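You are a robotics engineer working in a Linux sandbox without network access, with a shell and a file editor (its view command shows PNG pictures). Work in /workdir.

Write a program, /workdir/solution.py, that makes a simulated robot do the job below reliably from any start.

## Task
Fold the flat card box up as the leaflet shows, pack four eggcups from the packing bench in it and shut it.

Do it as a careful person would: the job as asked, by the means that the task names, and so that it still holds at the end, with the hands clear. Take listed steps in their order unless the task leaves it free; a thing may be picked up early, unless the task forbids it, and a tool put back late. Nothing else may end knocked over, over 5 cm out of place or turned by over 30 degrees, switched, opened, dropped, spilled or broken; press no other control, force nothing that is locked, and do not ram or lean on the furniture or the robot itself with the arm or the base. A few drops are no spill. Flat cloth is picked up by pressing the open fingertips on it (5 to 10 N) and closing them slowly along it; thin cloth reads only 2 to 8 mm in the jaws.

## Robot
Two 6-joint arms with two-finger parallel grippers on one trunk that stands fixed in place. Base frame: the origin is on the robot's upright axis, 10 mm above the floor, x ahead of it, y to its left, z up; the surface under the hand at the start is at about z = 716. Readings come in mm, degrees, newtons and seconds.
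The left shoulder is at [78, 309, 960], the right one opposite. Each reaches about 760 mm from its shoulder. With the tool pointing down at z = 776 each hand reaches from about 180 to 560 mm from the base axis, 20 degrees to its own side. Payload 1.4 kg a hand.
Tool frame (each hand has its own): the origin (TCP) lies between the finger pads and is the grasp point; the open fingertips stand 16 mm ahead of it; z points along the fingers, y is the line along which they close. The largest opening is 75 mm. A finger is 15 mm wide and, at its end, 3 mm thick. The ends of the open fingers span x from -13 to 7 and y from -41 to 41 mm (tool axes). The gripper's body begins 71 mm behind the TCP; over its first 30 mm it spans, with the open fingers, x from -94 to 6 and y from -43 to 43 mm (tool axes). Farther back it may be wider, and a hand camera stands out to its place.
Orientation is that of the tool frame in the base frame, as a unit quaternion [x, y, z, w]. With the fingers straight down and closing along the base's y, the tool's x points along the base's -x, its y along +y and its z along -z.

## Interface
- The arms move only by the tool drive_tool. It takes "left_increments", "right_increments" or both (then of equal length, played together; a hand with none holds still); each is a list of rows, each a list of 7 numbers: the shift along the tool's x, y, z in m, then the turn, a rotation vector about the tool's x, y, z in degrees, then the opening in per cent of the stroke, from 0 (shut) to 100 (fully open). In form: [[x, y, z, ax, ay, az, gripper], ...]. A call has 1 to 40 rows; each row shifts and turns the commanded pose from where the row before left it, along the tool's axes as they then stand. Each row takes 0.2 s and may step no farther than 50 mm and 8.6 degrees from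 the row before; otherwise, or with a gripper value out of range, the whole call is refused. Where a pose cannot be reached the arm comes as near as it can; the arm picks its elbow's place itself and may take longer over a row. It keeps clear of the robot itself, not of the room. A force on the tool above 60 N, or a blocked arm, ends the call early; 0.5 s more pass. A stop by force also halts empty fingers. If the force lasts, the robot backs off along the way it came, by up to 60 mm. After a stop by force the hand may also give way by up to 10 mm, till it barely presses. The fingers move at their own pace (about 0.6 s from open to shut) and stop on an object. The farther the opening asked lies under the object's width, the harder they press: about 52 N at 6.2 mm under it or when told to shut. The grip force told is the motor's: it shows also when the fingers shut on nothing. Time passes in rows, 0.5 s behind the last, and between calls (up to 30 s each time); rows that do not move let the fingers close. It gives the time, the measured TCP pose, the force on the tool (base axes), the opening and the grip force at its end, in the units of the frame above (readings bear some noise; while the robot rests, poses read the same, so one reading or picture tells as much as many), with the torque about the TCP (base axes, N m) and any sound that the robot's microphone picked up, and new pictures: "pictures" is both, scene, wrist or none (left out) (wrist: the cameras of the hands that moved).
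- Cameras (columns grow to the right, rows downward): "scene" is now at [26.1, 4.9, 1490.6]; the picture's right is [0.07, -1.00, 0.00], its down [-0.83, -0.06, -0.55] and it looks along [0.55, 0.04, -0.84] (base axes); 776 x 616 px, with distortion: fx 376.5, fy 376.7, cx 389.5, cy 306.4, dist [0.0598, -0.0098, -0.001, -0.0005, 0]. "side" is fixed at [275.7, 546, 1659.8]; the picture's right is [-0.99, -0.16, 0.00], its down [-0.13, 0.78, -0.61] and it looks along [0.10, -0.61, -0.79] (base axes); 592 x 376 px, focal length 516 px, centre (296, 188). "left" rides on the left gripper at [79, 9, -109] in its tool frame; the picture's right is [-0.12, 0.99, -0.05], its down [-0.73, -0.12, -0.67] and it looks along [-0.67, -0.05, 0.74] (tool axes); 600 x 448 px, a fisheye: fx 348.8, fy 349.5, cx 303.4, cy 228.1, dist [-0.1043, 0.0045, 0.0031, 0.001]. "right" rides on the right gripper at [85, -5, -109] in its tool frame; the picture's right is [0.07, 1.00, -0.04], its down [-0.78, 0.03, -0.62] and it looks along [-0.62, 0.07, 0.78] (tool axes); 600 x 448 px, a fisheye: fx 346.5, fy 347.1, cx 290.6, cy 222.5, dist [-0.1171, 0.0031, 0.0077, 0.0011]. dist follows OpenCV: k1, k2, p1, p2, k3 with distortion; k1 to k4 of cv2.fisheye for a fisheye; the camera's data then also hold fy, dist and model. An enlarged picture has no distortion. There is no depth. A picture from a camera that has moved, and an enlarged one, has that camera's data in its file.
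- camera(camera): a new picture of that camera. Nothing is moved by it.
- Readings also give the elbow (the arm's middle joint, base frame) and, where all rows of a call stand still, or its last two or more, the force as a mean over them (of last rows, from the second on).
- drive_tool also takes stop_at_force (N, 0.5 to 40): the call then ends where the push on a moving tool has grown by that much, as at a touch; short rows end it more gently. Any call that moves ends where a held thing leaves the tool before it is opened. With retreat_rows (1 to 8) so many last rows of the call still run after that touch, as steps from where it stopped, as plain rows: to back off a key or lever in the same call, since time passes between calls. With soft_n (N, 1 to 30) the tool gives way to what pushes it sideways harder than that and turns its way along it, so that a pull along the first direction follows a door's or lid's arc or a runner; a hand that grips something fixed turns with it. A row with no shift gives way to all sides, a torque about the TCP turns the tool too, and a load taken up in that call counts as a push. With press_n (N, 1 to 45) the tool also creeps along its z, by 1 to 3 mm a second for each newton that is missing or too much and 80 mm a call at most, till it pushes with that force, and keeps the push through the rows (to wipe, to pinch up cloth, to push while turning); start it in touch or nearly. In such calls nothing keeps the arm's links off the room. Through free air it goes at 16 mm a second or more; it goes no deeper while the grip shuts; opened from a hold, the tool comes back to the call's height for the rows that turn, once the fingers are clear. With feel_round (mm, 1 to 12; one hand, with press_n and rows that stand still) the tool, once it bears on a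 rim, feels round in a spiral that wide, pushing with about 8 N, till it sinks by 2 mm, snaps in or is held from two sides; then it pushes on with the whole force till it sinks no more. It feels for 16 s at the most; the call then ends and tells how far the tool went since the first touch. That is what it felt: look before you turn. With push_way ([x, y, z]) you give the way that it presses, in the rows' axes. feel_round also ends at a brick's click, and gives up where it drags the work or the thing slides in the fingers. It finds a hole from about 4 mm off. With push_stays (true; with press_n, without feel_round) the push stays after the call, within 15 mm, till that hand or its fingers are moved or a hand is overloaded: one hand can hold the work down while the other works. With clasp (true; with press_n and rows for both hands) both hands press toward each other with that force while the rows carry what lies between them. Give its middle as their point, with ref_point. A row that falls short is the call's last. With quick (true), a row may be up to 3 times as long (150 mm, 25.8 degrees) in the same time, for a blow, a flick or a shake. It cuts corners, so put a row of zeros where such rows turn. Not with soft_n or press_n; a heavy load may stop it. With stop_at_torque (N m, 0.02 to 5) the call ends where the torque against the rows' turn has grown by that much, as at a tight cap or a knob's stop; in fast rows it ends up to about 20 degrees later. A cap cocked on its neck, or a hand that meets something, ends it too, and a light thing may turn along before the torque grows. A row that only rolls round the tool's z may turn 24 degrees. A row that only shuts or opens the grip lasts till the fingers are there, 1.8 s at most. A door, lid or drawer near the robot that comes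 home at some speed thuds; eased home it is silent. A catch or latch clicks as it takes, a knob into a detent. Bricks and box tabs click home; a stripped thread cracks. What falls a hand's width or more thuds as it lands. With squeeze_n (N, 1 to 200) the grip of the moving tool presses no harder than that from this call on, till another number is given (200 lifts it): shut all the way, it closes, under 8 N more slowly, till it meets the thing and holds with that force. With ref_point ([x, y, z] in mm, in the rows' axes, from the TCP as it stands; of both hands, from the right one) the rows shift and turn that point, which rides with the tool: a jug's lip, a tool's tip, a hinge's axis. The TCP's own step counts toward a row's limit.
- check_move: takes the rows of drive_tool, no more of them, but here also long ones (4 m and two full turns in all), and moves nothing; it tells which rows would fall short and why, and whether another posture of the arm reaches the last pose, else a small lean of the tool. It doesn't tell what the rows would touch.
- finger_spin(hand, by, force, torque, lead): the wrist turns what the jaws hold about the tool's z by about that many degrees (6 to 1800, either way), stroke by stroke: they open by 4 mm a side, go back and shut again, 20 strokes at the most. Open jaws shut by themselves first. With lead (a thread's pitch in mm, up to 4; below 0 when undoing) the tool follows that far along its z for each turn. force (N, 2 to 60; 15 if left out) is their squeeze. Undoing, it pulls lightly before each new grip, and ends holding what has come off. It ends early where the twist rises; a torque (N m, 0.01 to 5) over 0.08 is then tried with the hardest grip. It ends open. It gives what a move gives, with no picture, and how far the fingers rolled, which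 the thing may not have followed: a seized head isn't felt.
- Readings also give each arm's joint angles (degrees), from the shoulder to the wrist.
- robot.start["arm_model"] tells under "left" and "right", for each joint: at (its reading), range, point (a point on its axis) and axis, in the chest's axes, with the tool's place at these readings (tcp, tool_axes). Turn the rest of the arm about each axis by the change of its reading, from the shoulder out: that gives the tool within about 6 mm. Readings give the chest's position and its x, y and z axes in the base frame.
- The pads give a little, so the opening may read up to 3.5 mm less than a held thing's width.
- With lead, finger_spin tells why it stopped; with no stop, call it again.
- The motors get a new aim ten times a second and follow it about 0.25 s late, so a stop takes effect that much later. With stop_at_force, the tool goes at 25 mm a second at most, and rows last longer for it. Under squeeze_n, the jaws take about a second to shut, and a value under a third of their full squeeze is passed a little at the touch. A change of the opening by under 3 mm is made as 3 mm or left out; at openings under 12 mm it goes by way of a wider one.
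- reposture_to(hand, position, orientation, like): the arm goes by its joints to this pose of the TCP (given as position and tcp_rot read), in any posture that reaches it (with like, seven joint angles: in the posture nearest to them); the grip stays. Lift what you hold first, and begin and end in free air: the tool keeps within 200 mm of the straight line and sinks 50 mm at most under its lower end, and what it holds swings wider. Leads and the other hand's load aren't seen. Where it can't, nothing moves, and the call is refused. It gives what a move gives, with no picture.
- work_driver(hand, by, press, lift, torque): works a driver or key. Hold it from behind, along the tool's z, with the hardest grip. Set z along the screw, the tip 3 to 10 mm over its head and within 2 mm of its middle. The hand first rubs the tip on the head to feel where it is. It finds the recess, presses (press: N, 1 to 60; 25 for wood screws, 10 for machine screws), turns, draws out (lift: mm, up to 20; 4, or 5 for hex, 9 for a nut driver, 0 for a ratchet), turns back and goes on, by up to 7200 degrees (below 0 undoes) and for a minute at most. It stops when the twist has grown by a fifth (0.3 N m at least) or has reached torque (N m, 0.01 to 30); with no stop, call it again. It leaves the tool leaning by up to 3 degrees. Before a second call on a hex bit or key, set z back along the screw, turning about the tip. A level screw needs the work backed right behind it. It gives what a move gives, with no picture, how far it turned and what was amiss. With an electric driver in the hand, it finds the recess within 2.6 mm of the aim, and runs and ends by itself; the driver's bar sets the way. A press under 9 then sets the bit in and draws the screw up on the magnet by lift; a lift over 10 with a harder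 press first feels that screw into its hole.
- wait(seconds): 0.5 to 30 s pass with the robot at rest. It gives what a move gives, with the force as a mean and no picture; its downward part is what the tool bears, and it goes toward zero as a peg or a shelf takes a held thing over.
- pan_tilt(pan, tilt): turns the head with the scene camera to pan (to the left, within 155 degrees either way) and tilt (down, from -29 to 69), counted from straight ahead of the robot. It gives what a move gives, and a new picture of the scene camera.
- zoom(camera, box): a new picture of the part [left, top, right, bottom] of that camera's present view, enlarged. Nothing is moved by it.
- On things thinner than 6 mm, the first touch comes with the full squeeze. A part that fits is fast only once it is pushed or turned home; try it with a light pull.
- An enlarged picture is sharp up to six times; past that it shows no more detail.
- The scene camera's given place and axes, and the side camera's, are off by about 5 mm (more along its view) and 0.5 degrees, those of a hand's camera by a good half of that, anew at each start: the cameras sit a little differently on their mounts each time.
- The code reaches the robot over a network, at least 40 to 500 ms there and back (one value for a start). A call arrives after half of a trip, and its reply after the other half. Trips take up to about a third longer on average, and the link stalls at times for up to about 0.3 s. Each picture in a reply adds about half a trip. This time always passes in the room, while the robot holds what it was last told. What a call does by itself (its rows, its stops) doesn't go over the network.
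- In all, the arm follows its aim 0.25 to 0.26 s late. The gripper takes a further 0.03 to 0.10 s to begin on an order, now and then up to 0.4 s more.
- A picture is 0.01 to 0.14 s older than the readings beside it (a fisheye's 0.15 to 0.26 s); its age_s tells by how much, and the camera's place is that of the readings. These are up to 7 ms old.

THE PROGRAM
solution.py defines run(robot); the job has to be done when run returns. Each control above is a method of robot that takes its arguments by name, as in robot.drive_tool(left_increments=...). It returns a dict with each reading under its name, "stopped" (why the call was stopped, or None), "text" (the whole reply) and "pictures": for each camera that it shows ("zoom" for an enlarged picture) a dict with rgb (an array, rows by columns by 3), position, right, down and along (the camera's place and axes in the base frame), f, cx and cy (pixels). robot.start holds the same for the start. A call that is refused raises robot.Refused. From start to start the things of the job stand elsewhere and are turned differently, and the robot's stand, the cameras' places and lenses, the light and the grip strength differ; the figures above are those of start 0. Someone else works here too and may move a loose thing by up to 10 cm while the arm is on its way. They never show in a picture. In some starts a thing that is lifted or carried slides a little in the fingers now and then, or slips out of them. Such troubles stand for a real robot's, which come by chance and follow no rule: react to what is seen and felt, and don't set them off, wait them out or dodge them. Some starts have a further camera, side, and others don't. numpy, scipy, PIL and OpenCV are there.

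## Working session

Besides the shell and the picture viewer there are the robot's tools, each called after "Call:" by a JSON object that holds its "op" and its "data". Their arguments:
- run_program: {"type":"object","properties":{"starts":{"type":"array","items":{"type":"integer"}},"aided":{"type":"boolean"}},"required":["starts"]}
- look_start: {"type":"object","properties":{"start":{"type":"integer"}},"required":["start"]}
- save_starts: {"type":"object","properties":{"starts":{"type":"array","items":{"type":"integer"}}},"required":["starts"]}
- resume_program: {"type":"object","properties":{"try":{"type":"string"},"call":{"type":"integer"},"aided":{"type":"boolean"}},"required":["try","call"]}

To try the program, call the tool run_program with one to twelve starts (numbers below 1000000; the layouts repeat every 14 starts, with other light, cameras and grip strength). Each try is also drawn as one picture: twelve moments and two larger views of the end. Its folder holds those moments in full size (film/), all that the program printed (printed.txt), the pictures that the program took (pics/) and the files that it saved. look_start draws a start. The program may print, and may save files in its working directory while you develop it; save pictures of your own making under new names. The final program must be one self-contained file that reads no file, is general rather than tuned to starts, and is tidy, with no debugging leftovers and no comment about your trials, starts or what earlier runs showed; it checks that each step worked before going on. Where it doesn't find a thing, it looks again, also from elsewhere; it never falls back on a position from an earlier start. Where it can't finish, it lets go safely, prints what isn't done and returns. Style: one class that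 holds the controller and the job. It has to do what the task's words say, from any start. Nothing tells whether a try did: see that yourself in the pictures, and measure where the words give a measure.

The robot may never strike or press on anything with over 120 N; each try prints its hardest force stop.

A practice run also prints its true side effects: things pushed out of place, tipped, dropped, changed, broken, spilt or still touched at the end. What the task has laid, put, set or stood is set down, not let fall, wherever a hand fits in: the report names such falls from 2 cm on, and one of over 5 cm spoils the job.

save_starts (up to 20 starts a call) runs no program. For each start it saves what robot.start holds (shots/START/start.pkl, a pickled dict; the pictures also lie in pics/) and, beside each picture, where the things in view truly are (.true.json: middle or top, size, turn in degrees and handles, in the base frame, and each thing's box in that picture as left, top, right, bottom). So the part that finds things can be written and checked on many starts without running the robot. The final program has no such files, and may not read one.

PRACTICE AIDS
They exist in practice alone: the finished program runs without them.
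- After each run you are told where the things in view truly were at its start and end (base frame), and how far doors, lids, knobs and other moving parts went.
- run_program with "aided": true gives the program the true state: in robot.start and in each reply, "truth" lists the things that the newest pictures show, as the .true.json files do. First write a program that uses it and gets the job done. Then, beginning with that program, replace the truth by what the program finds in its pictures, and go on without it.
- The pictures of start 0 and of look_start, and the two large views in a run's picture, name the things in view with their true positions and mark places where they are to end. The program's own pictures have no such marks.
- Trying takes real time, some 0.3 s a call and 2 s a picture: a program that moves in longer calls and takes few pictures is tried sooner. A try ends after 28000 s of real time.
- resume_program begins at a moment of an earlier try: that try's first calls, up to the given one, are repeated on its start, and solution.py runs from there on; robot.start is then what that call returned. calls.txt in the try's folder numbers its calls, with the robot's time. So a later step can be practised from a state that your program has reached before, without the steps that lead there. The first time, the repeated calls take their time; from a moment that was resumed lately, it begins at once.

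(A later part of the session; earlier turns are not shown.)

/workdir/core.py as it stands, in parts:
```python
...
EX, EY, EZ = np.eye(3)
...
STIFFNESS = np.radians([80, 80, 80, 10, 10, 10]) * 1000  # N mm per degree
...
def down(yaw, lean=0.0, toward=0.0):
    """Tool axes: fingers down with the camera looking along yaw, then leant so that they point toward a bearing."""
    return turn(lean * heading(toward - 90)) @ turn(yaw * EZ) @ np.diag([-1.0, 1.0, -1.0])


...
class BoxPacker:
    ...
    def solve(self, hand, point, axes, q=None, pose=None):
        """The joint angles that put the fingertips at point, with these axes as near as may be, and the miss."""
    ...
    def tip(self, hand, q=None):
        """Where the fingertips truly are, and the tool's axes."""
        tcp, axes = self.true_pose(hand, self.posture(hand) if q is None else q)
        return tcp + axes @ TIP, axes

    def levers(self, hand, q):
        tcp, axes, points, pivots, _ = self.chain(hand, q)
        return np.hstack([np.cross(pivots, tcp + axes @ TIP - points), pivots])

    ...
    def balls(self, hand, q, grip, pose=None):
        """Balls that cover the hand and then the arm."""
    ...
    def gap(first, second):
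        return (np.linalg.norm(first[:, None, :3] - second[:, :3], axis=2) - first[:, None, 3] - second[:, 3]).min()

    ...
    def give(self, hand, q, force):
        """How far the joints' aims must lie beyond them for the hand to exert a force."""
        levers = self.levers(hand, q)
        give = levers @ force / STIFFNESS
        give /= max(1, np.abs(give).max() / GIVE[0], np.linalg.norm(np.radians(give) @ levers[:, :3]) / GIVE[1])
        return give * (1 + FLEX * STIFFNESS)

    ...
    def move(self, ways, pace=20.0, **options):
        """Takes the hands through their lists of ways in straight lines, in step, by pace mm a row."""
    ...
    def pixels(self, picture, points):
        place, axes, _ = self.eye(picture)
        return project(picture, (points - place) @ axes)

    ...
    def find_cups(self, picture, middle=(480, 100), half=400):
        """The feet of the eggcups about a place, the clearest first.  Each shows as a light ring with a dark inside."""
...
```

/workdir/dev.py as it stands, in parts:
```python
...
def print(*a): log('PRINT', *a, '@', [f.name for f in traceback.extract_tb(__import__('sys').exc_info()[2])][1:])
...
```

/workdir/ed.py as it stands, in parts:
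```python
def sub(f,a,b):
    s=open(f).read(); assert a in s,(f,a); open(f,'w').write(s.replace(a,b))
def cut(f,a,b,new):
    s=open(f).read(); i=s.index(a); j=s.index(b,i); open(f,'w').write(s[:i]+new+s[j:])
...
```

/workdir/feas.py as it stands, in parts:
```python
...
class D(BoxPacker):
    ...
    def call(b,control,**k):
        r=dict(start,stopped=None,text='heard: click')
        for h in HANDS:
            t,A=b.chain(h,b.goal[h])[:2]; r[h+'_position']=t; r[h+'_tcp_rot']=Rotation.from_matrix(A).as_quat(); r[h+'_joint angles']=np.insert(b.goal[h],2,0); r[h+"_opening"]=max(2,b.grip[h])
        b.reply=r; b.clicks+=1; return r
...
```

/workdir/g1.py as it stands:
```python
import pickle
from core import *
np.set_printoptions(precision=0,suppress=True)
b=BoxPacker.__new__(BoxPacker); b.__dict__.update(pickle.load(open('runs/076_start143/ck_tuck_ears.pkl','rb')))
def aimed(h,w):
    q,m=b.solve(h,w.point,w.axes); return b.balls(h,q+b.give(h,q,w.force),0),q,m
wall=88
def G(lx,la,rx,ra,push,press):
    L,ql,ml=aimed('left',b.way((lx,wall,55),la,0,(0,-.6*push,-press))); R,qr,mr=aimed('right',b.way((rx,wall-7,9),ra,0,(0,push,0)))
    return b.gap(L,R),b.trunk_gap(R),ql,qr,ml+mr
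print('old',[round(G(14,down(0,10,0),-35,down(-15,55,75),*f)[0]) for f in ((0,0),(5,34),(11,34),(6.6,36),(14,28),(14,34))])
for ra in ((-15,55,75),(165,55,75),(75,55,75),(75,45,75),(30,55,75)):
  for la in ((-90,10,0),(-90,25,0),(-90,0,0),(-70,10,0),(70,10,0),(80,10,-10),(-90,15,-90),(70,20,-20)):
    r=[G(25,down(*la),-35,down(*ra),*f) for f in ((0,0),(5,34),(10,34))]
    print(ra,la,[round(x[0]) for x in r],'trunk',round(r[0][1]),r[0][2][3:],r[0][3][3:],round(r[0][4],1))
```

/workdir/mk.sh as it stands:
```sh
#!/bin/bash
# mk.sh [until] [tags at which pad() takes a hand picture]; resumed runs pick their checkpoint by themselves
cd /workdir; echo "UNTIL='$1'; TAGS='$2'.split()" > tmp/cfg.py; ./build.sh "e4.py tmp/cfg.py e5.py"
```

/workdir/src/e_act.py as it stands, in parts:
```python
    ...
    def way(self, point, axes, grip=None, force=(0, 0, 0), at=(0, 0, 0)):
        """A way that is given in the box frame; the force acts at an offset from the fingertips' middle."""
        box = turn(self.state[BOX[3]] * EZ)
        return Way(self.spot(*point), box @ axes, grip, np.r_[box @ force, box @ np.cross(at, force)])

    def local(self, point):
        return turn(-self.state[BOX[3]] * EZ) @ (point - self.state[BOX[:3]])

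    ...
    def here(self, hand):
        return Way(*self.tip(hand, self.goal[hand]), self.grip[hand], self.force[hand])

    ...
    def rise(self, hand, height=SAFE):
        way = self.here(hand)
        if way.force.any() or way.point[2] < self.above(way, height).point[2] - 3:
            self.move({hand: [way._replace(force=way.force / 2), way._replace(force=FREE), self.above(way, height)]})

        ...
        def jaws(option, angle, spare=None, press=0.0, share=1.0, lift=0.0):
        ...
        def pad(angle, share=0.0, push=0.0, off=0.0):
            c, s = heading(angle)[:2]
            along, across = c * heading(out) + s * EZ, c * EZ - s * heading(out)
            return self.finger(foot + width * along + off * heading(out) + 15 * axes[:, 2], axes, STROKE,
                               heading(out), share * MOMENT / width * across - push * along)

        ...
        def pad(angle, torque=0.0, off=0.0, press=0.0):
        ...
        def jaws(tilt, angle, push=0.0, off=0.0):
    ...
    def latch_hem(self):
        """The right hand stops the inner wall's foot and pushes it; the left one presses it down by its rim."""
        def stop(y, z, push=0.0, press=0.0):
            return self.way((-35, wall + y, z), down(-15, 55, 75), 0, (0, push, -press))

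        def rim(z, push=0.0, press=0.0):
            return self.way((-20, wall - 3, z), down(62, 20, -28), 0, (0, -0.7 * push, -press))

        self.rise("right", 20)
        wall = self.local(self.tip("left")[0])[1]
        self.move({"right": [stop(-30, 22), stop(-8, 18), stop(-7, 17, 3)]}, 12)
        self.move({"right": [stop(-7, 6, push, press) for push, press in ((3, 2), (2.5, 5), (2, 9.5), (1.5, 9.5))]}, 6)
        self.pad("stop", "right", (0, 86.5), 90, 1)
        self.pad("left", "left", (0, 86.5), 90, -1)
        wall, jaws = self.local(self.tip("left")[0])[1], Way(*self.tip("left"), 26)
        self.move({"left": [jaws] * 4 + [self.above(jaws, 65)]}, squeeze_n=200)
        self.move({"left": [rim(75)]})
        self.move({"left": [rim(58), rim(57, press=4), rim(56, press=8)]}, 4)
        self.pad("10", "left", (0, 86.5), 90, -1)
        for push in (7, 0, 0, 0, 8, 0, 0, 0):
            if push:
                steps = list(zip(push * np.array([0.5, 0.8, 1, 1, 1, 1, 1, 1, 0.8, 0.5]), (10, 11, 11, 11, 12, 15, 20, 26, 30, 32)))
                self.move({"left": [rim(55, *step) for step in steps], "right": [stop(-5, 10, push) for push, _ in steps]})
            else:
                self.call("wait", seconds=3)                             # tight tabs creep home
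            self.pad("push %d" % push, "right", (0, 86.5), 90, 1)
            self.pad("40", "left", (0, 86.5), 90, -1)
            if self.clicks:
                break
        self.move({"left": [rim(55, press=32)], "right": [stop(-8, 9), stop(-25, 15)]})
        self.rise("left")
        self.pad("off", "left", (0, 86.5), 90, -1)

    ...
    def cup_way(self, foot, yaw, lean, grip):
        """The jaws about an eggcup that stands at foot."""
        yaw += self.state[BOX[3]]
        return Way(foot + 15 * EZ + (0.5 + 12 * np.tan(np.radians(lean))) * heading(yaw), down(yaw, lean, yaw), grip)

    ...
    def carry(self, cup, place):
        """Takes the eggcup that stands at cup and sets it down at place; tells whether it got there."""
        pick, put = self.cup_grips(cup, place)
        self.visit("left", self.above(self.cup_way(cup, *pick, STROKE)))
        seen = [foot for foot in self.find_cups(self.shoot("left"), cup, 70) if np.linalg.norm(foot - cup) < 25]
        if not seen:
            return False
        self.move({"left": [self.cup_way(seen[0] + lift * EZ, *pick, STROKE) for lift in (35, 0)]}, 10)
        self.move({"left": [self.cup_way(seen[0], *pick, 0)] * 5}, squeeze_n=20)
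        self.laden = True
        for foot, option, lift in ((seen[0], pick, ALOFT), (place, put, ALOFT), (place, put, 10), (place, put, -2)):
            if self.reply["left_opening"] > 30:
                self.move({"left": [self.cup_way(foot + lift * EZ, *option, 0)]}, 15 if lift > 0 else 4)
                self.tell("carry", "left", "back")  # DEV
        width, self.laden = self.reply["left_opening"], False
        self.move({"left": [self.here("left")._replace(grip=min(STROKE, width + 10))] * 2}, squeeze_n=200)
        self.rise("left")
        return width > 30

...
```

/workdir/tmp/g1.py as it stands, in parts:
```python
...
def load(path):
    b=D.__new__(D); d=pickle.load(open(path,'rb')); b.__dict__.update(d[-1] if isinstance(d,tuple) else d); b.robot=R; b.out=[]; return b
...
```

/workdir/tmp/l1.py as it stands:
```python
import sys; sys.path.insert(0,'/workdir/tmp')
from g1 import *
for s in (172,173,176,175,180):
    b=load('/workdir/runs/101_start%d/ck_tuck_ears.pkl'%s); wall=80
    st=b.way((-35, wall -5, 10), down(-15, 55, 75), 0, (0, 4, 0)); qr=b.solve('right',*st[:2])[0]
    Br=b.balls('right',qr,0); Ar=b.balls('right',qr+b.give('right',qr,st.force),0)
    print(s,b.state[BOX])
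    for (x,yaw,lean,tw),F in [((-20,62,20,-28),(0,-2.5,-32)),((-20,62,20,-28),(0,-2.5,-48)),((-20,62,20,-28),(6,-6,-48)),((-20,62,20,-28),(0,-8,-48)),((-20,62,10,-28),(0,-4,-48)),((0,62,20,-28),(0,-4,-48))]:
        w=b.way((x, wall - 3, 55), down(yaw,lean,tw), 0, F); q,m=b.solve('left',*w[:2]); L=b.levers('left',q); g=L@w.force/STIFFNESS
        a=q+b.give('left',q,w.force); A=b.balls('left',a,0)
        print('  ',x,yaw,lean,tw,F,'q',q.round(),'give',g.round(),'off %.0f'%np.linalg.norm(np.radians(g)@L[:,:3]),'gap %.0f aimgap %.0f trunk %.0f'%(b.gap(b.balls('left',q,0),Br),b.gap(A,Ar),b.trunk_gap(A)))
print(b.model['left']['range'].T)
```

```bash
cd /workdir && cat > tmp/ed1.py <<'EOF'
from ed import *
sub(E,'self.way((-20, wall - 3, z), down(62, 20, -28), 0','self.way((-10, wall - 3, z), down(62, 10, -28), 0')
sub(E,'''        wall = self.local(self.tip("left")[0])[1]
        self.move({"right": [stop(-30, 22), stop(-8, 18), stop(-7, 17, 3)]}, 12)
        self.move({"right": [stop(-7, 6, push, press) for push, press in ((3, 2), (2.5, 5), (2, 9.5), (1.5, 9.5))]}, 6)
''','''        wall, jaws = self.local(self.tip("left")[0])[1], self.here("left")
        self.move({"right": [stop(-30, 22), stop(-8, 18), stop(-7, 17, 3)]}, 12)
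        steps = ((4, 2), (5, 5), (5.5, 9.5), (5.5, 9.5), (1.5, 9.5))
        self.move({"left": [jaws._replace(force=jaws.force - stop(0, 0, push - 1.5).force) for push, _ in steps],
                   "right": [stop(-7, 6, *step) for step in steps]}, 6)
''')
cut(E,'        for push in (7, 0, 0, 0, 8, 0, 0, 0):','        self.rise("left")\n        self.pad("off", "left"','''        for push, press in ((7, 32), (8, 46)):
            steps = list(zip(push * np.array([0.5, 0.8, 1, 1, 1, 1, 1, 1, 1, 0.8, 0.6, 0.5]),
                             np.r_[9, 10, 11, 11, np.geomspace(11, press, 8)]))
            self.move({"left": [rim(55, *step) for step in steps], "right": [stop(-5, 10, step[0]) for step in steps]})
            self.pad("push %d" % push, "right", (0, 86.5), 90, 1)
            self.pad("40", "left", (0, 86.5), 90, -1)
            for _ in range(3):
                if not self.clicks:
                    self.call("wait", seconds=3)                         # tight tabs creep home
            if self.clicks:
                break
        self.move({"left": [rim(55, press=25)], "right": [stop(-8, 9), stop(-25, 15)]})
''')
sub(E,'[self.cup_way(seen[0], *pick, 0)] * 5}, squeeze_n=20)','[self.cup_way(seen[0], *pick, 0)] * 5}, squeeze_n=9)')
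EOF
cat ed.py; ./py tmp/ed1.py; sed -n '/def latch_hem/,/def swing_back/p' src/e_act.py | tail -24; ./mk.sh fold_front
sed -i 's/for (x,yaw,lean,tw),F in .*/for (x,yaw,lean,tw),F in [((-10,62,10,-28),(0,-2.5,-11)),((-10,62,10,-28),(0,-2.5,-32)),((-10,62,10,-28),(0,-2.5,-46))]:/' tmp/l1.py; ./py tmp/l1.py; ./py feas.py 398,-5,0 370,-5,0
```

```text
def sub(f,a,b):
    s=open(f).read(); assert a in s,(f,a); open(f,'w').write(s.replace(a,b))
def cut(f,a,b,new):
    s=open(f).read(); i=s.index(a); j=s.index(b,i); open(f,'w').write(s[:i]+new+s[j:])
A,B,C,D,E,F=('/workdir/src/%s.py'%n for n in ('a_base','b_kin','c_move','d_see','e_act','f_job'))
                   "right": [stop(-7, 6, *step) for step in steps]}, 6)
        self.pad("stop", "right", (0, 86.5), 90, 1)
        self.pad("left", "left", (0, 86.5), 90, -1)
        wall, jaws = self.local(self.tip("left")[0])[1], Way(*self.tip("left"), 26)
        self.move({"left": [jaws] * 4 + [self.above(jaws, 65)]}, squeeze_n=200)
        self.move({"left": [rim(75)]})
        self.move({"left": [rim(58), rim(57, press=4), rim(56, press=8)]}, 4)
        self.pad("10", "left", (0, 86.5), 90, -1)
        for push, press in ((7, 32), (8, 46)):
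            steps = list(zip(push * np.array([0.5, 0.8, 1, 1, 1, 1, 1, 1, 1, 0.8, 0.6, 0.5]),
                             np.r_[9, 10, 11, 11, np.geomspace(11, press, 8)]))
            self.move({"left": [rim(55, *step) for step in steps], "right": [stop(-5, 10, step[0]) for step in steps]})
            self.pad("push %d" % push, "right", (0, 86.5), 90, 1)
            self.pad("40", "left", (0, 86.5), 90, -1)
            for _ in range(3):
                if not self.clicks:
                    self.call("wait", seconds=3)                         # tight tabs creep home
            if self.clicks:
                break
        self.move({"left": [rim(55, press=25)], "right": [stop(-8, 9), stop(-25, 15)]})
        self.rise("left")
        self.pad("off", "left", (0, 86.5), 90, -1)

    def swing_back(self, end):
172 [386.9 -11.5 720.5   2. ]
   -10 62 10 -28 (0, -2.5, -11) q [ 30.  31. 113.  29.  91.  93.] give [ 1.  3.  1.  0.  0. -0.] off 30 gap 32 aimgap 5 trunk 126
   -10 62 10 -28 (0, -2.5, -32) q [ 30.  31. 113.  29.  91.  93.] give [ 1.  8.  5.  4.  5. -1.] off 110 gap 32 aimgap 23 trunk 89
   -10 62 10 -28 (0, -2.5, -46) q [ 30.  31. 113.  29.  91.  93.] give [ 1. 12.  7.  6.  8. -1.] off 164 gap 32 aimgap 32 trunk 62
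173 [370.5  -3.4 718.3   0.4]
   -10 62 10 -28 (0, -2.5, -11) q [ 31.  27. 120.  21.  89.  93.] give [ 1.  3.  2.  2.  1. -0.] off 39 gap 36 aimgap 10 trunk 106
   -10 62 10 -28 (0, -2.5, -32) q [ 31.  27. 120.  21.  89.  93.] give [ 1.  8.  5.  9.  6. -1.] off 137 gap 36 aimgap 30 trunk 58
   -10 62 10 -28 (0, -2.5, -46) q [ 31.  27. 120.  21.  89.  93.] give [ 1. 12.  8. 14. 10. -2.] off 203 gap 36 aimgap 47 trunk 36
176 [387.1 -14.5 730.2   2.2]
   -10 62 10 -28 (0, -2.5, -11) q [ 34.  27. 116.  24.  94.  96.] give [ 1.  3.  2.  2. -0. -0.] off 39 gap 30 aimgap 8 trunk 113
   -10 62 10 -28 (0, -2.5, -32) q [ 34.  27. 116.  24.  94.  96.] give [ 1.  8.  5.  9.  3. -2.] off 140 gap 30 aimgap 7 trunk 64
   -10 62 10 -28 (0, -2.5, -46) q [ 34.  27. 116.  24.  94.  96.] give [ 1. 12.  8. 14.  6. -2.] off 208 gap 30 aimgap 28 trunk 43
175 [407.5  -8.1 731.1   0.4]
   -10 62 10 -28 (0, -2.5, -11) q [ 27.  33. 107.  33.  89.  89.] give [ 1.  3.  2.  0.  1. -0.] off 34 gap 26 aimgap -3 trunk 150
   -10 62 10 -28 (0, -2.5, -32) q [ 27.  33. 107.  33.  89.  89.] give [ 1.  9.  5.  4.  7. -1.] off 121 gap 26 aimgap 17 trunk 109
   -10 62 10 -28 (0, -2.5, -46) q [ 27.  33. 107.  33.  89.  89.] give [ 1. 12.  8.  7. 10. -1.] off 179 gap 26 aimgap 28 trunk 80
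180 [392.5 -13.4 737.7  -0.1]
   -10 62 10 -28 (0, -2.5, -11) q [ 29.  30. 110.  33.  89.  89.] give [ 1.  3.  2.  0.  1. -0.] off 32 gap 26 aimgap -5 trunk 133
   -10 62 10 -28 (0, -2.5, -32) q [ 29.  30. 110.  33.  89.  89.] give [ 1.  8.  5.  4.  6. -1.] off 115 gap 26 aimgap 6 trunk 92
   -10 62 10 -28 (0, -2.5, -46) q [ 29.  30. 110.  33.  89.  89.] give [ 1. 12.  7.  7. 10. -1.] off 171 gap 26 aimgap 20 trunk 65
[[-148.  -88.   20.  -88.    2. -118.]
 [ 173.  118.  175.   88.  178.  118.]]
398.0 -5.0 0.0 prise:AIM24 prise:-1t prise:AIM12 view:AIM26 view:AIM25 hold:1x
370.0 -5.0 0.0 prise:-4t prise:AIM2 prise:AIM27 prise:-4t prise:AIM5 hold:1x
```

```bash
cd /workdir && cat > tmp/l1.py <<'EOF'
import sys; sys.path.insert(0,'/workdir/tmp')
from g1 import *
for s in (172,173,176,175,180):
    b=load('/workdir/runs/101_start%d/ck_tuck_ears.pkl'%s); wall=80; o=[]
    for (x,yaw,lean,tw) in [(-20,62,20,-28),(-10,62,10,-28),(0,62,10,-28),(10,62,10,-28),(5,62,12,-28)]:
        G=[]
        for push,press in [(4,9),(8,11),(8,15),(8,20),(6,26),(4,32),(4,46)]:
            st=b.way((-35, wall -5, 10), down(-15, 55, 75), 0, (0, push, 0)); qr=b.solve('right',*st[:2])[0]
            Br=b.balls('right',qr,0); Ar=b.balls('right',qr+b.give('right',qr,st.force),0)
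            w=b.way((x, wall - 3, 55), down(yaw,lean,tw), 0, (0,-.7*push,-press)); q,m=b.solve('left',*w[:2])
            A=b.balls('left',q+b.give('left',q,w.force),0); G.append(b.gap(A,Ar))
        L=b.levers('left',q); g=L@w.force/STIFFNESS
        o.append('%d/%d: gap %.0f aim %.0f off %.0f'%(x,lean,b.gap(b.balls('left',q,0),Br),min(G),np.linalg.norm(np.radians(g)@L[:,:3])))
    print(s,' | '.join(o))
EOF
./py tmp/l1.py
```

```text
172 -20/20: gap 30 aim -6 off 219 | -10/10: gap 32 aim -10 off 162 | 0/10: gap 35 aim -6 off 165 | 10/10: gap 40 aim -4 off 169 | 5/12: gap 37 aim -6 off 178
173 -20/20: gap 33 aim 8 off 258 | -10/10: gap 36 aim -8 off 201 | 0/10: gap 38 aim -10 off 204 | 10/10: gap 41 aim -3 off 207 | 5/12: gap 40 aim -11 off 218
176 -20/20: gap 28 aim 7 off 267 | -10/10: gap 30 aim -11 off 206 | 0/10: gap 35 aim -10 off 209 | 10/10: gap 37 aim -12 off 212 | 5/12: gap 36 aim -11 off 223
175 -20/20: gap 23 aim -7 off 233 | -10/10: gap 26 aim -12 off 178 | 0/10: gap 29 aim -13 off 181 | 10/10: gap 35 aim -10 off 185 | 5/12: gap 32 aim -12 off 194
180 -20/20: gap 22 aim -4 off 226 | -10/10: gap 26 aim -11 off 170 | 0/10: gap 29 aim -11 off 173 | 10/10: gap 33 aim -13 off 177 | 5/12: gap 30 aim -14 off 186
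```

```bash
cd /workdir && sed -i 's/self.way((-10, wall - 3, z), down(62, 10, -28), 0/self.way((0, wall - 3, z), down(62, 10, -28), 0/' src/e_act.py && ./mk.sh fold_front
```

```text
(no output)
```

Call:
{"op": "resume_program", "data": {"try": "101_start172", "call": 396, "aided": true}}

```text
start 172: the program ran to its end; ended at 1140 s after 39 calls; force stops 0; side effects: the hand isn't clear of cup box; picture: runs/105_start172/film.png
truly, at the start (base frame, mm): flat card box middle [351.0, -161.0, 718.0], turned 171.0 degrees; eggcup middle [532.0, 34.0, 735.0], turned -174.0 degrees; flat card box inside top [351.0, -163.0, 720.0], turned 171.0 degrees; eggcup middle [316.0, 134.0, 735.0], turned 69.0 degrees; eggcup middle [448.0, 103.0, 735.0], turned 138.0 degrees; eggcup middle [262.0, 31.0, 735.0], turned -32.0 degrees; flat card box right side middle [245.0, -144.0, 718.0], turned to -0.0 degrees (shut 90.0, open 0.0); flat card box front wall middle [369.0, -50.0, 718.0], turned to -0.0 degrees (shut 90.0, open 0.0); flat card box right front ear middle [263.0, -33.0, 718.0], turned to -0.0 degrees (shut 90.0, open 0.0); flat card box wall top middle [373.0, -22.0, 718.0], turned to -0.0 degrees (shut 90.0, open 0.0); flat card box back wall middle [334.0, -272.0, 718.0], turned to -0.0 degrees (shut 90.0, open 0.0); flat card box right back ear middle [228.0, -255.0, 718.0], turned to 0.0 degrees (shut 90.0, open 0.0); flat card box inner wall middle [377.0, 7.0, 718.0], turned to -0.0 degrees (shut 90.0, open 0.0); flat card box left side middle [457.0, -178.0, 718.0], turned to -0.0 degrees (shut 90.0, open 0.0); flat card box left front ear middle [474.0, -66.0, 718.0], turned to -0.0 degrees (shut 90.0, open 0.0);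 flat card box left back ear middle [440.0, -288.0, 718.0], turned to 0.0 degrees (shut 90.0, open 0.0)
truly, at the end (base frame, mm): flat card box middle [384.0, -12.0, 718.0], turned -178.0 degrees; eggcup middle [331.0, 363.0, 735.0], turned -129.0 degrees; flat card box inside top [384.0, -14.0, 720.0], turned -178.0 degrees; eggcup middle [587.0, 299.0, 735.0], turned 152.0 degrees; eggcup middle [589.0, 227.0, 735.0], turned 82.0 degrees; eggcup middle [587.0, 150.0, 735.0], turned 14.0 degrees; flat card box right front ear middle [328.0, 69.0, 744.0], turned to 89.6 degrees (shut 90.0, open 0.0); flat card box wall top middle [381.0, 71.0, 769.0], turned to 88.0 degrees (shut 90.0, open 0.0); flat card box inner wall middle [381.0, 68.0, 744.0], turned to 91.2 degrees (shut 90.0, open 0.0); flat card box front wall middle [380.0, 75.0, 744.0], turned to 89.4 degrees (shut 90.0, open 0.0); flat card box right side middle [302.0, -15.0, 744.0], turned to 89.2 degrees (shut 90.0, open 0.0); flat card box left front ear middle [433.0, 74.0, 744.0], turned to 89.6 degrees (shut 90.0, open 0.0); flat card box left side middle [466.0, -9.0, 744.0], turned to 89.2 degrees (shut 90.0, open 0.0); flat card box right back ear middle [334.0, -100.0, 744.0], turned to 84.0 degrees (shut 90.0, open 0.0); flat card box left back ear middle [441.0, -97.0, 744.0], turned to 80.9 degrees (shut 90.0, open 0.0); flat card box back wall middle [389.0, -124.0, 718.0], turned to 0.0 degrees (shut 90.0, open 0.0)
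truly, parts that move: flat card box right side turns from 90 (shut) to 0 (open) degrees: -0 at the start, -0 to 158 on the way, 89.2 at the end; flat card box front wall turns from 90 (shut) to 0 (open) degrees: -0 at the start, -0.1 to 90.6 on the way, 89.4 at the end; flat card box right front ear turns from 90 (shut) to 0 (open) degrees: -0 at the start, -69.2 to 145.4 on the way, 89.6 at the end; flat card box wall top turns from 90 (shut) to 0 (open) degrees: -0 at the start, -0 to 89.4 on the way, 88 at the end; flat card box back wall turns from 90 (shut) to 0 (open) degrees: -0 at the start, -1.1 to 0.2 on the way, 0 at the end; flat card box right back ear turns from 90 (shut) to 0 (open) degrees: 0 at the start, -69.1 to 145.3 on the way, 84 at the end; flat card box inner wall turns from 90 (shut) to 0 (open) degrees: -0 at the start, -0 to 130.4 on the way, 91.2 at the end; flat card box left side turns from 90 (shut) to 0 (open) degrees: -0 at the start, -0 to 154 on the way, 89.2 at the end
```

```bash
cd /workdir && sed -n '/s 4 u/,$p' runs/105*/log.txt | sed 's/flap=[0-9.?]* //' | cut -c1-150
```

```text
    . 422 s 4 u -21.7 v -8 z 51.1 Fu -0.8 Fv -1.2 Fz -6.7 g 26.8 0 T[384 -10 718 3 t0] front=90.5 rim=12.6 inner=106.2 FS=87.3 FFE=90.2 FBE=80.9 FW=21
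    . 424 shut u -11.4 v -12 z 27.0 Fu 0.3 Fv -0.2 Fz -4.7 g 11.6 29 T[384 -10 718 3 t0] front=90.6 rim=44.6 inner=126.1 FS=88.3 FFE=89.9 FBE=80.9 FW=
    . 426 shut u -7.4 v -11 z 11.1 Fu 0.2 Fv -0.2 Fz -4.1 g 8.4 36 T[384 -10 718 3 t0] front=90.6 rim=57.1 inner=122.2 FS=88.5 FFE=90.0 FBE=80.9 FW=21
    . 429 stop u -8.7 v 36 z 6.7 Fu 1.1 Fv -0.3 Fz -9.0 g 0.0 39 T[384 -11 719 2 t1] front=90.5 rim=58.4 inner=121.0 back=-1.1 FS=88.5 FFE=90.0 FBE=80
    . 429 left u -8.7 v -11 z 11.0 Fu 0.3 Fv -0.2 Fz -4.5 g 8.4 36 T[384 -11 719 2 t1] front=90.5 rim=58.4 inner=121.0 back=-1.1 FS=88.5 FFE=90.0 FBE=
    . 432 10 u -5.9 v 1 z 58.3 Fu -0.5 Fv -0.2 Fz -9.9 g 0.0 34 T[384 -11 718 2 t0] front=90.5 rim=61.3 inner=118.0 FS=88.5 FFE=90.0 FBE=80.9 FW=21.5?
   >> 433 heard: click, click
    . 433 push 7 u -8.2 v 38 z 12.4 Fu 2.5 Fv -0.4 Fz 1.1 g 0.0 39 T[384 -11 718 2 t0] front=90.5 rim=89.2 inner=91.4 FS=89.2 FFE=90.0 FBE=80.9 FW=21.
    . 433 40 u -6.0 v 5 z 52.3 Fu -1.5 Fv 0.6 Fz -31.5 g 0.0 35 T[384 -11 718 2 t0] front=90.5 rim=89.2 inner=91.4 FS=89.2 FFE=90.0 FBE=80.9 FW=21.5? 
    . 435 off u -7.8 v 0 z 85.0 Fu -0.2 Fv -0.3 Fz -2.4 g 0.0 34 T[384 -12 718 2 t0] front=89.4 rim=88.0 inner=91.2 FS=89.2 FFE=89.6 FBE=80.9 FW=21.5?
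== checkpoint fold_front call 435 t 1140.3 T[384 -12 718 2 t0] front=89.4 rim=88.0 inner=91.2 FS=89.2 FFE=89.6 FBE=80.9 FW=21.5? NS=89.2 NFE=89.6 NBE=
```

```bash
cd /workdir; cp -r src tmp/src_105; grep -n "    def " src/d_see.py; sed -n '/def shoot/,/def frames/p' src/d_see.py | head -60; sed -n '/def bench_map/,/def find_cups/p' src/d_see.py
```

```text
3:    def frames(self, state=None):
14:    def spot(self, x, y, z=0.0):
18:    def shoot(self, camera, box=None, head=None):
36:    def eye(self, picture):
49:    def pixels(self, picture, points):
53:    def pixel_slopes(self, picture, points, owners=None):
69:    def correct(self, prior, slopes, misses, weights):
77:    def forget(self, unknowns, spreads, values=None):
83:    def arm_balls(self, picture):
90:    def behind_arms(self, picture, place, points):
97:    def outline(self, picture, place, state, names):
119:    def contrasts(self, picture, state, names, span):
137:    def fit(self, picture, names=PANELS):
164:    def support(self, pictures, name, angle):
173:    def measure(self, pictures, folds):
189:    def gauge_mount(self, hand):
209:    def bench_map(self, picture, lift=0.0, corner=MAP_ORIGIN, shape=(400, 800), step=2.0):
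215:    def corners(self):
220:    def find_box(self, picture):
237:    def overview(self):
243:    def find_paper(self, picture):
251:    def find_cups(self, picture, middle=(480, 100), half=400):
253:        def shifted(image, by):
271:    def find_edge(self, picture, inward, middle, least):
    def shoot(self, camera, box=None, head=None):
        """A new picture, with what is needed to tell where it was truly taken from."""
        if box is not None:
            picture = self.call("zoom", camera=camera, box=[int(v) for v in box])["pictures"]["zoom"]
        elif head is not None:
            picture = self.call("pan_tilt", pan=head[0], tilt=head[1])["pictures"][camera]
        else:
            picture = self.call("camera", camera=camera)["pictures"][camera]
        place = np.array(picture["position"], float)
        axes = Rotation.from_matrix(np.array([picture["right"], picture["down"], picture["along"]]).T).as_matrix()
        red = cv2.GaussianBlur(picture["rgb"][..., 0].astype(np.float32), (0, 0), 0.9)
        picture = dict(picture, camera=camera, told=(place, axes), red=red)
        if camera in HANDS:
            tcp, tool = self.read_pose(camera)
            picture.update(q=self.posture(camera), told=(tool.T @ (place - tcp), tool.T @ axes))
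        picture["arms"] = {hand: (self.posture(hand), self.reply[hand + "_opening"]) for hand in HANDS}
        return picture

    def eye(self, picture):
        """A picture's true place and axes, and how these shift and turn with the unknowns."""
        camera, (place, axes) = picture["camera"], picture["told"]
        error = self.state[MOUNT[camera]] + picture.get("jitter", self.state[JITTER])
        place, axes = place + axes @ error[:3], axes @ turn(error[3:])
        slopes = np.zeros((6, UNKNOWNS))
        if camera in HANDS:
            tcp, tool = self.true_pose(camera, picture["q"])
            place, axes = tcp + tool @ place, tool @ axes
            slopes[:, ARM[camera]] = self.error_slopes(camera, picture["q"], place)
        slopes[:, MOUNT[camera]] = slopes[:, JITTER] = np.kron(np.eye(2), axes)
        return place, axes, slopes

    def pixels(self, picture, points):
        place, axes, _ = self.eye(picture)
        return project(picture, (points - place) @ axes)

    def pixel_slopes(self, picture, points, owners=None):
        """How the pixels of points move with the unknowns (points by 2 by unknowns); owners names their panels."""
        place, axes, slopes = self.eye(picture)
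        rays = points - place
        lens = np.stack([project(picture, (rays + e / 2) @ axes) - project(picture, (rays - e / 2) @ axes)
                         for e in np.eye(3)], -1)
        moves = np.radians(np.cross(rays[:, :, None], slopes[None, 3:], axis=1)) - slopes[:3]
        if owners is not None:
            moves[:, :, BOX[:3]] += np.eye(3)
            moves[:, :, BOX[3]] += np.radians(np.cross(EZ, points - self.state[BOX[:3]]))
            for name, (turned, shift) in list(self.frames().items())[1:]:
                riders = np.isin(owners, branch(name))
                pivot, axis = turned @ [*PANELS[name][1], THICK / 2] + shift, turned @ [*PANELS[name][2], 0]
                moves[riders, :, FOLD[name]] = np.radians(np.cross(axis, points[riders] - pivot))
        return lens @ moves

    def correct(self, prior, slopes, misses, weights):
        """One step from the present estimate to the best fit of prior and misses; gives the doubt that is left."""
        root = np.linalg.cholesky(self.doubt + 1e-9 * np.eye(UNKNOWNS))
        scaled = (slopes * np.sqrt(weights)[:, None]) @ root
        doubt = root @ np.linalg.inv(np.eye(UNKNOWNS) + scaled.T @ scaled) @ root.T
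        self.state = prior + doubt @ slopes.T @ (weights * (misses + slopes @ (self.state - prior)))
        return (doubt + doubt.T) / 2

    def forget(self, unknowns, spreads, values=None):
    def bench_map(self, picture, lift=0.0, corner=MAP_ORIGIN, shape=(400, 800), step=2.0):
        """The picture as seen from straight above; the pixel at row r and column c shows corner + step (r, c)."""
        grid = corner + step * np.moveaxis(np.indices(shape), 0, -1)
        at = self.pixels(picture, np.dstack([grid, np.full(shape, self.state[BOX[2]] + lift)])).astype(np.float32)
        return cv2.remap(picture["rgb"].astype(np.float32), at[..., 0], at[..., 1], cv2.INTER_LINEAR)

    def corners(self):
        """The corners of each panel in the room."""
        return [np.array([(*p, THICK / 2) for p in PANELS[name][3]]) @ axes.T + shift
                for name, (axes, shift) in self.frames().items()]

    def find_box(self, picture):
        """Sets the box's place to where its shape best fits a light, yellow patch; gives that fit."""
        view, eye, middle = self.bench_map(picture), self.eye(picture)[0], self.spot(0, 0)
        yellow = cv2.copyMakeBorder(np.clip(1.5 * view[..., 0] - view[..., 2] - 0.3 * view[..., 1], 0, None),
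                                    170, 170, 170, 170, cv2.BORDER_REPLICATE)
        fits = []
        for angle in np.arange(-60, 60.1, 2.5):
            self.state[BOX[3]], shape = angle, np.zeros((381, 381), np.float32)
            for corners in self.corners():
                shadow = eye + (corners - eye) * (middle[2] - eye[2]) / (corners[:, 2:] - eye[2])
                cv2.fillPoly(shape, [np.int32(np.round((shadow - middle)[:, 1::-1] / 2)) + 190], 1)
            kernel = shape - cv2.GaussianBlur(shape, (0, 0), 6)
            _, score, _, at = cv2.minMaxLoc(cv2.matchTemplate(yellow, 2 * kernel / np.abs(kernel).sum(), cv2.TM_CCORR))
            fits.append((score, *MAP_ORIGIN + 2 * (np.array(at[::-1]) + 20), angle))
        self.forget(BOX[[0, 1, 3]], (30, 30, 5), max(fits)[1:])
        return max(fits)[0]

    def overview(self):
        """An enlarged picture of the box from the head."""
        at = self.pixels(self.scene, np.vstack(self.corners()))
        half = max(np.ptp(at, axis=0) / (2, 1.6)) + 22
        return self.shoot("scene", np.tile((at.min(0) + at.max(0)) / 2, 2) + half * np.array([-1, -0.8, 1, 0.8]))

    def find_paper(self, picture):
        """The places that white things such as the leaflet cover: as light as the card, but bluer."""
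        view = cv2.blur(self.bench_map(picture), (3, 3))[::4, ::4]
        card = sample(picture["rgb"].astype(float), self.pixels(picture, self.spot(0, 0)[None]))[0]
        white = (view[..., 1] > 0.8 * card[1]) & (view[..., 2] * card[0] > 1.15 * card[2] * view[..., 0])
        places = MAP_ORIGIN + 8 * np.argwhere(cv2.morphologyEx(np.uint8(white), cv2.MORPH_OPEN, np.ones((3, 3))))
        return np.vstack([places[places[:, 0] > 400], (1000, 0)])

    def find_cups(self, picture, middle=(480, 100), half=400):
```

```bash
cd /workdir && cat > tmp/c1.py <<'EOF'
import sys; sys.path.insert(0,'/workdir/tmp')
from g1 import *
rows=[]
for d in sorted(glob.glob('/workdir/runs/101_*')+glob.glob('/workdir/runs/092_*'))[:22]:
    f=[f for f in sorted(glob.glob(d+'/p0[34]*_scene.jpg'))][0]; p=pickle.load(open(f[:-10]+'.pkl','rb'))[0]; b=load(f[:-10]+'.pkl'); p['rgb']=cv2.imread(f)[...,::-1]
    c=min(b.find_cups(p)[:4],key=lambda c:c[1]); u=b.pixels(p,c+17*EZ).astype(int)
    rows.append(cv2.resize(p['rgb'][u[1]-24:u[1]+24,u[0]-24:u[0]+48,::-1],None,fx=2.5,fy=2.5,interpolation=cv2.INTER_CUBIC))
rows+=[0*rows[0]]*(24-len(rows))
cv2.imwrite('/workdir/tmp/a.png',np.vstack([np.hstack(rows[i:i+6]) for i in range(0,24,6)]))
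EOF
./py tmp/c1.py
```

```text
(no output)
```

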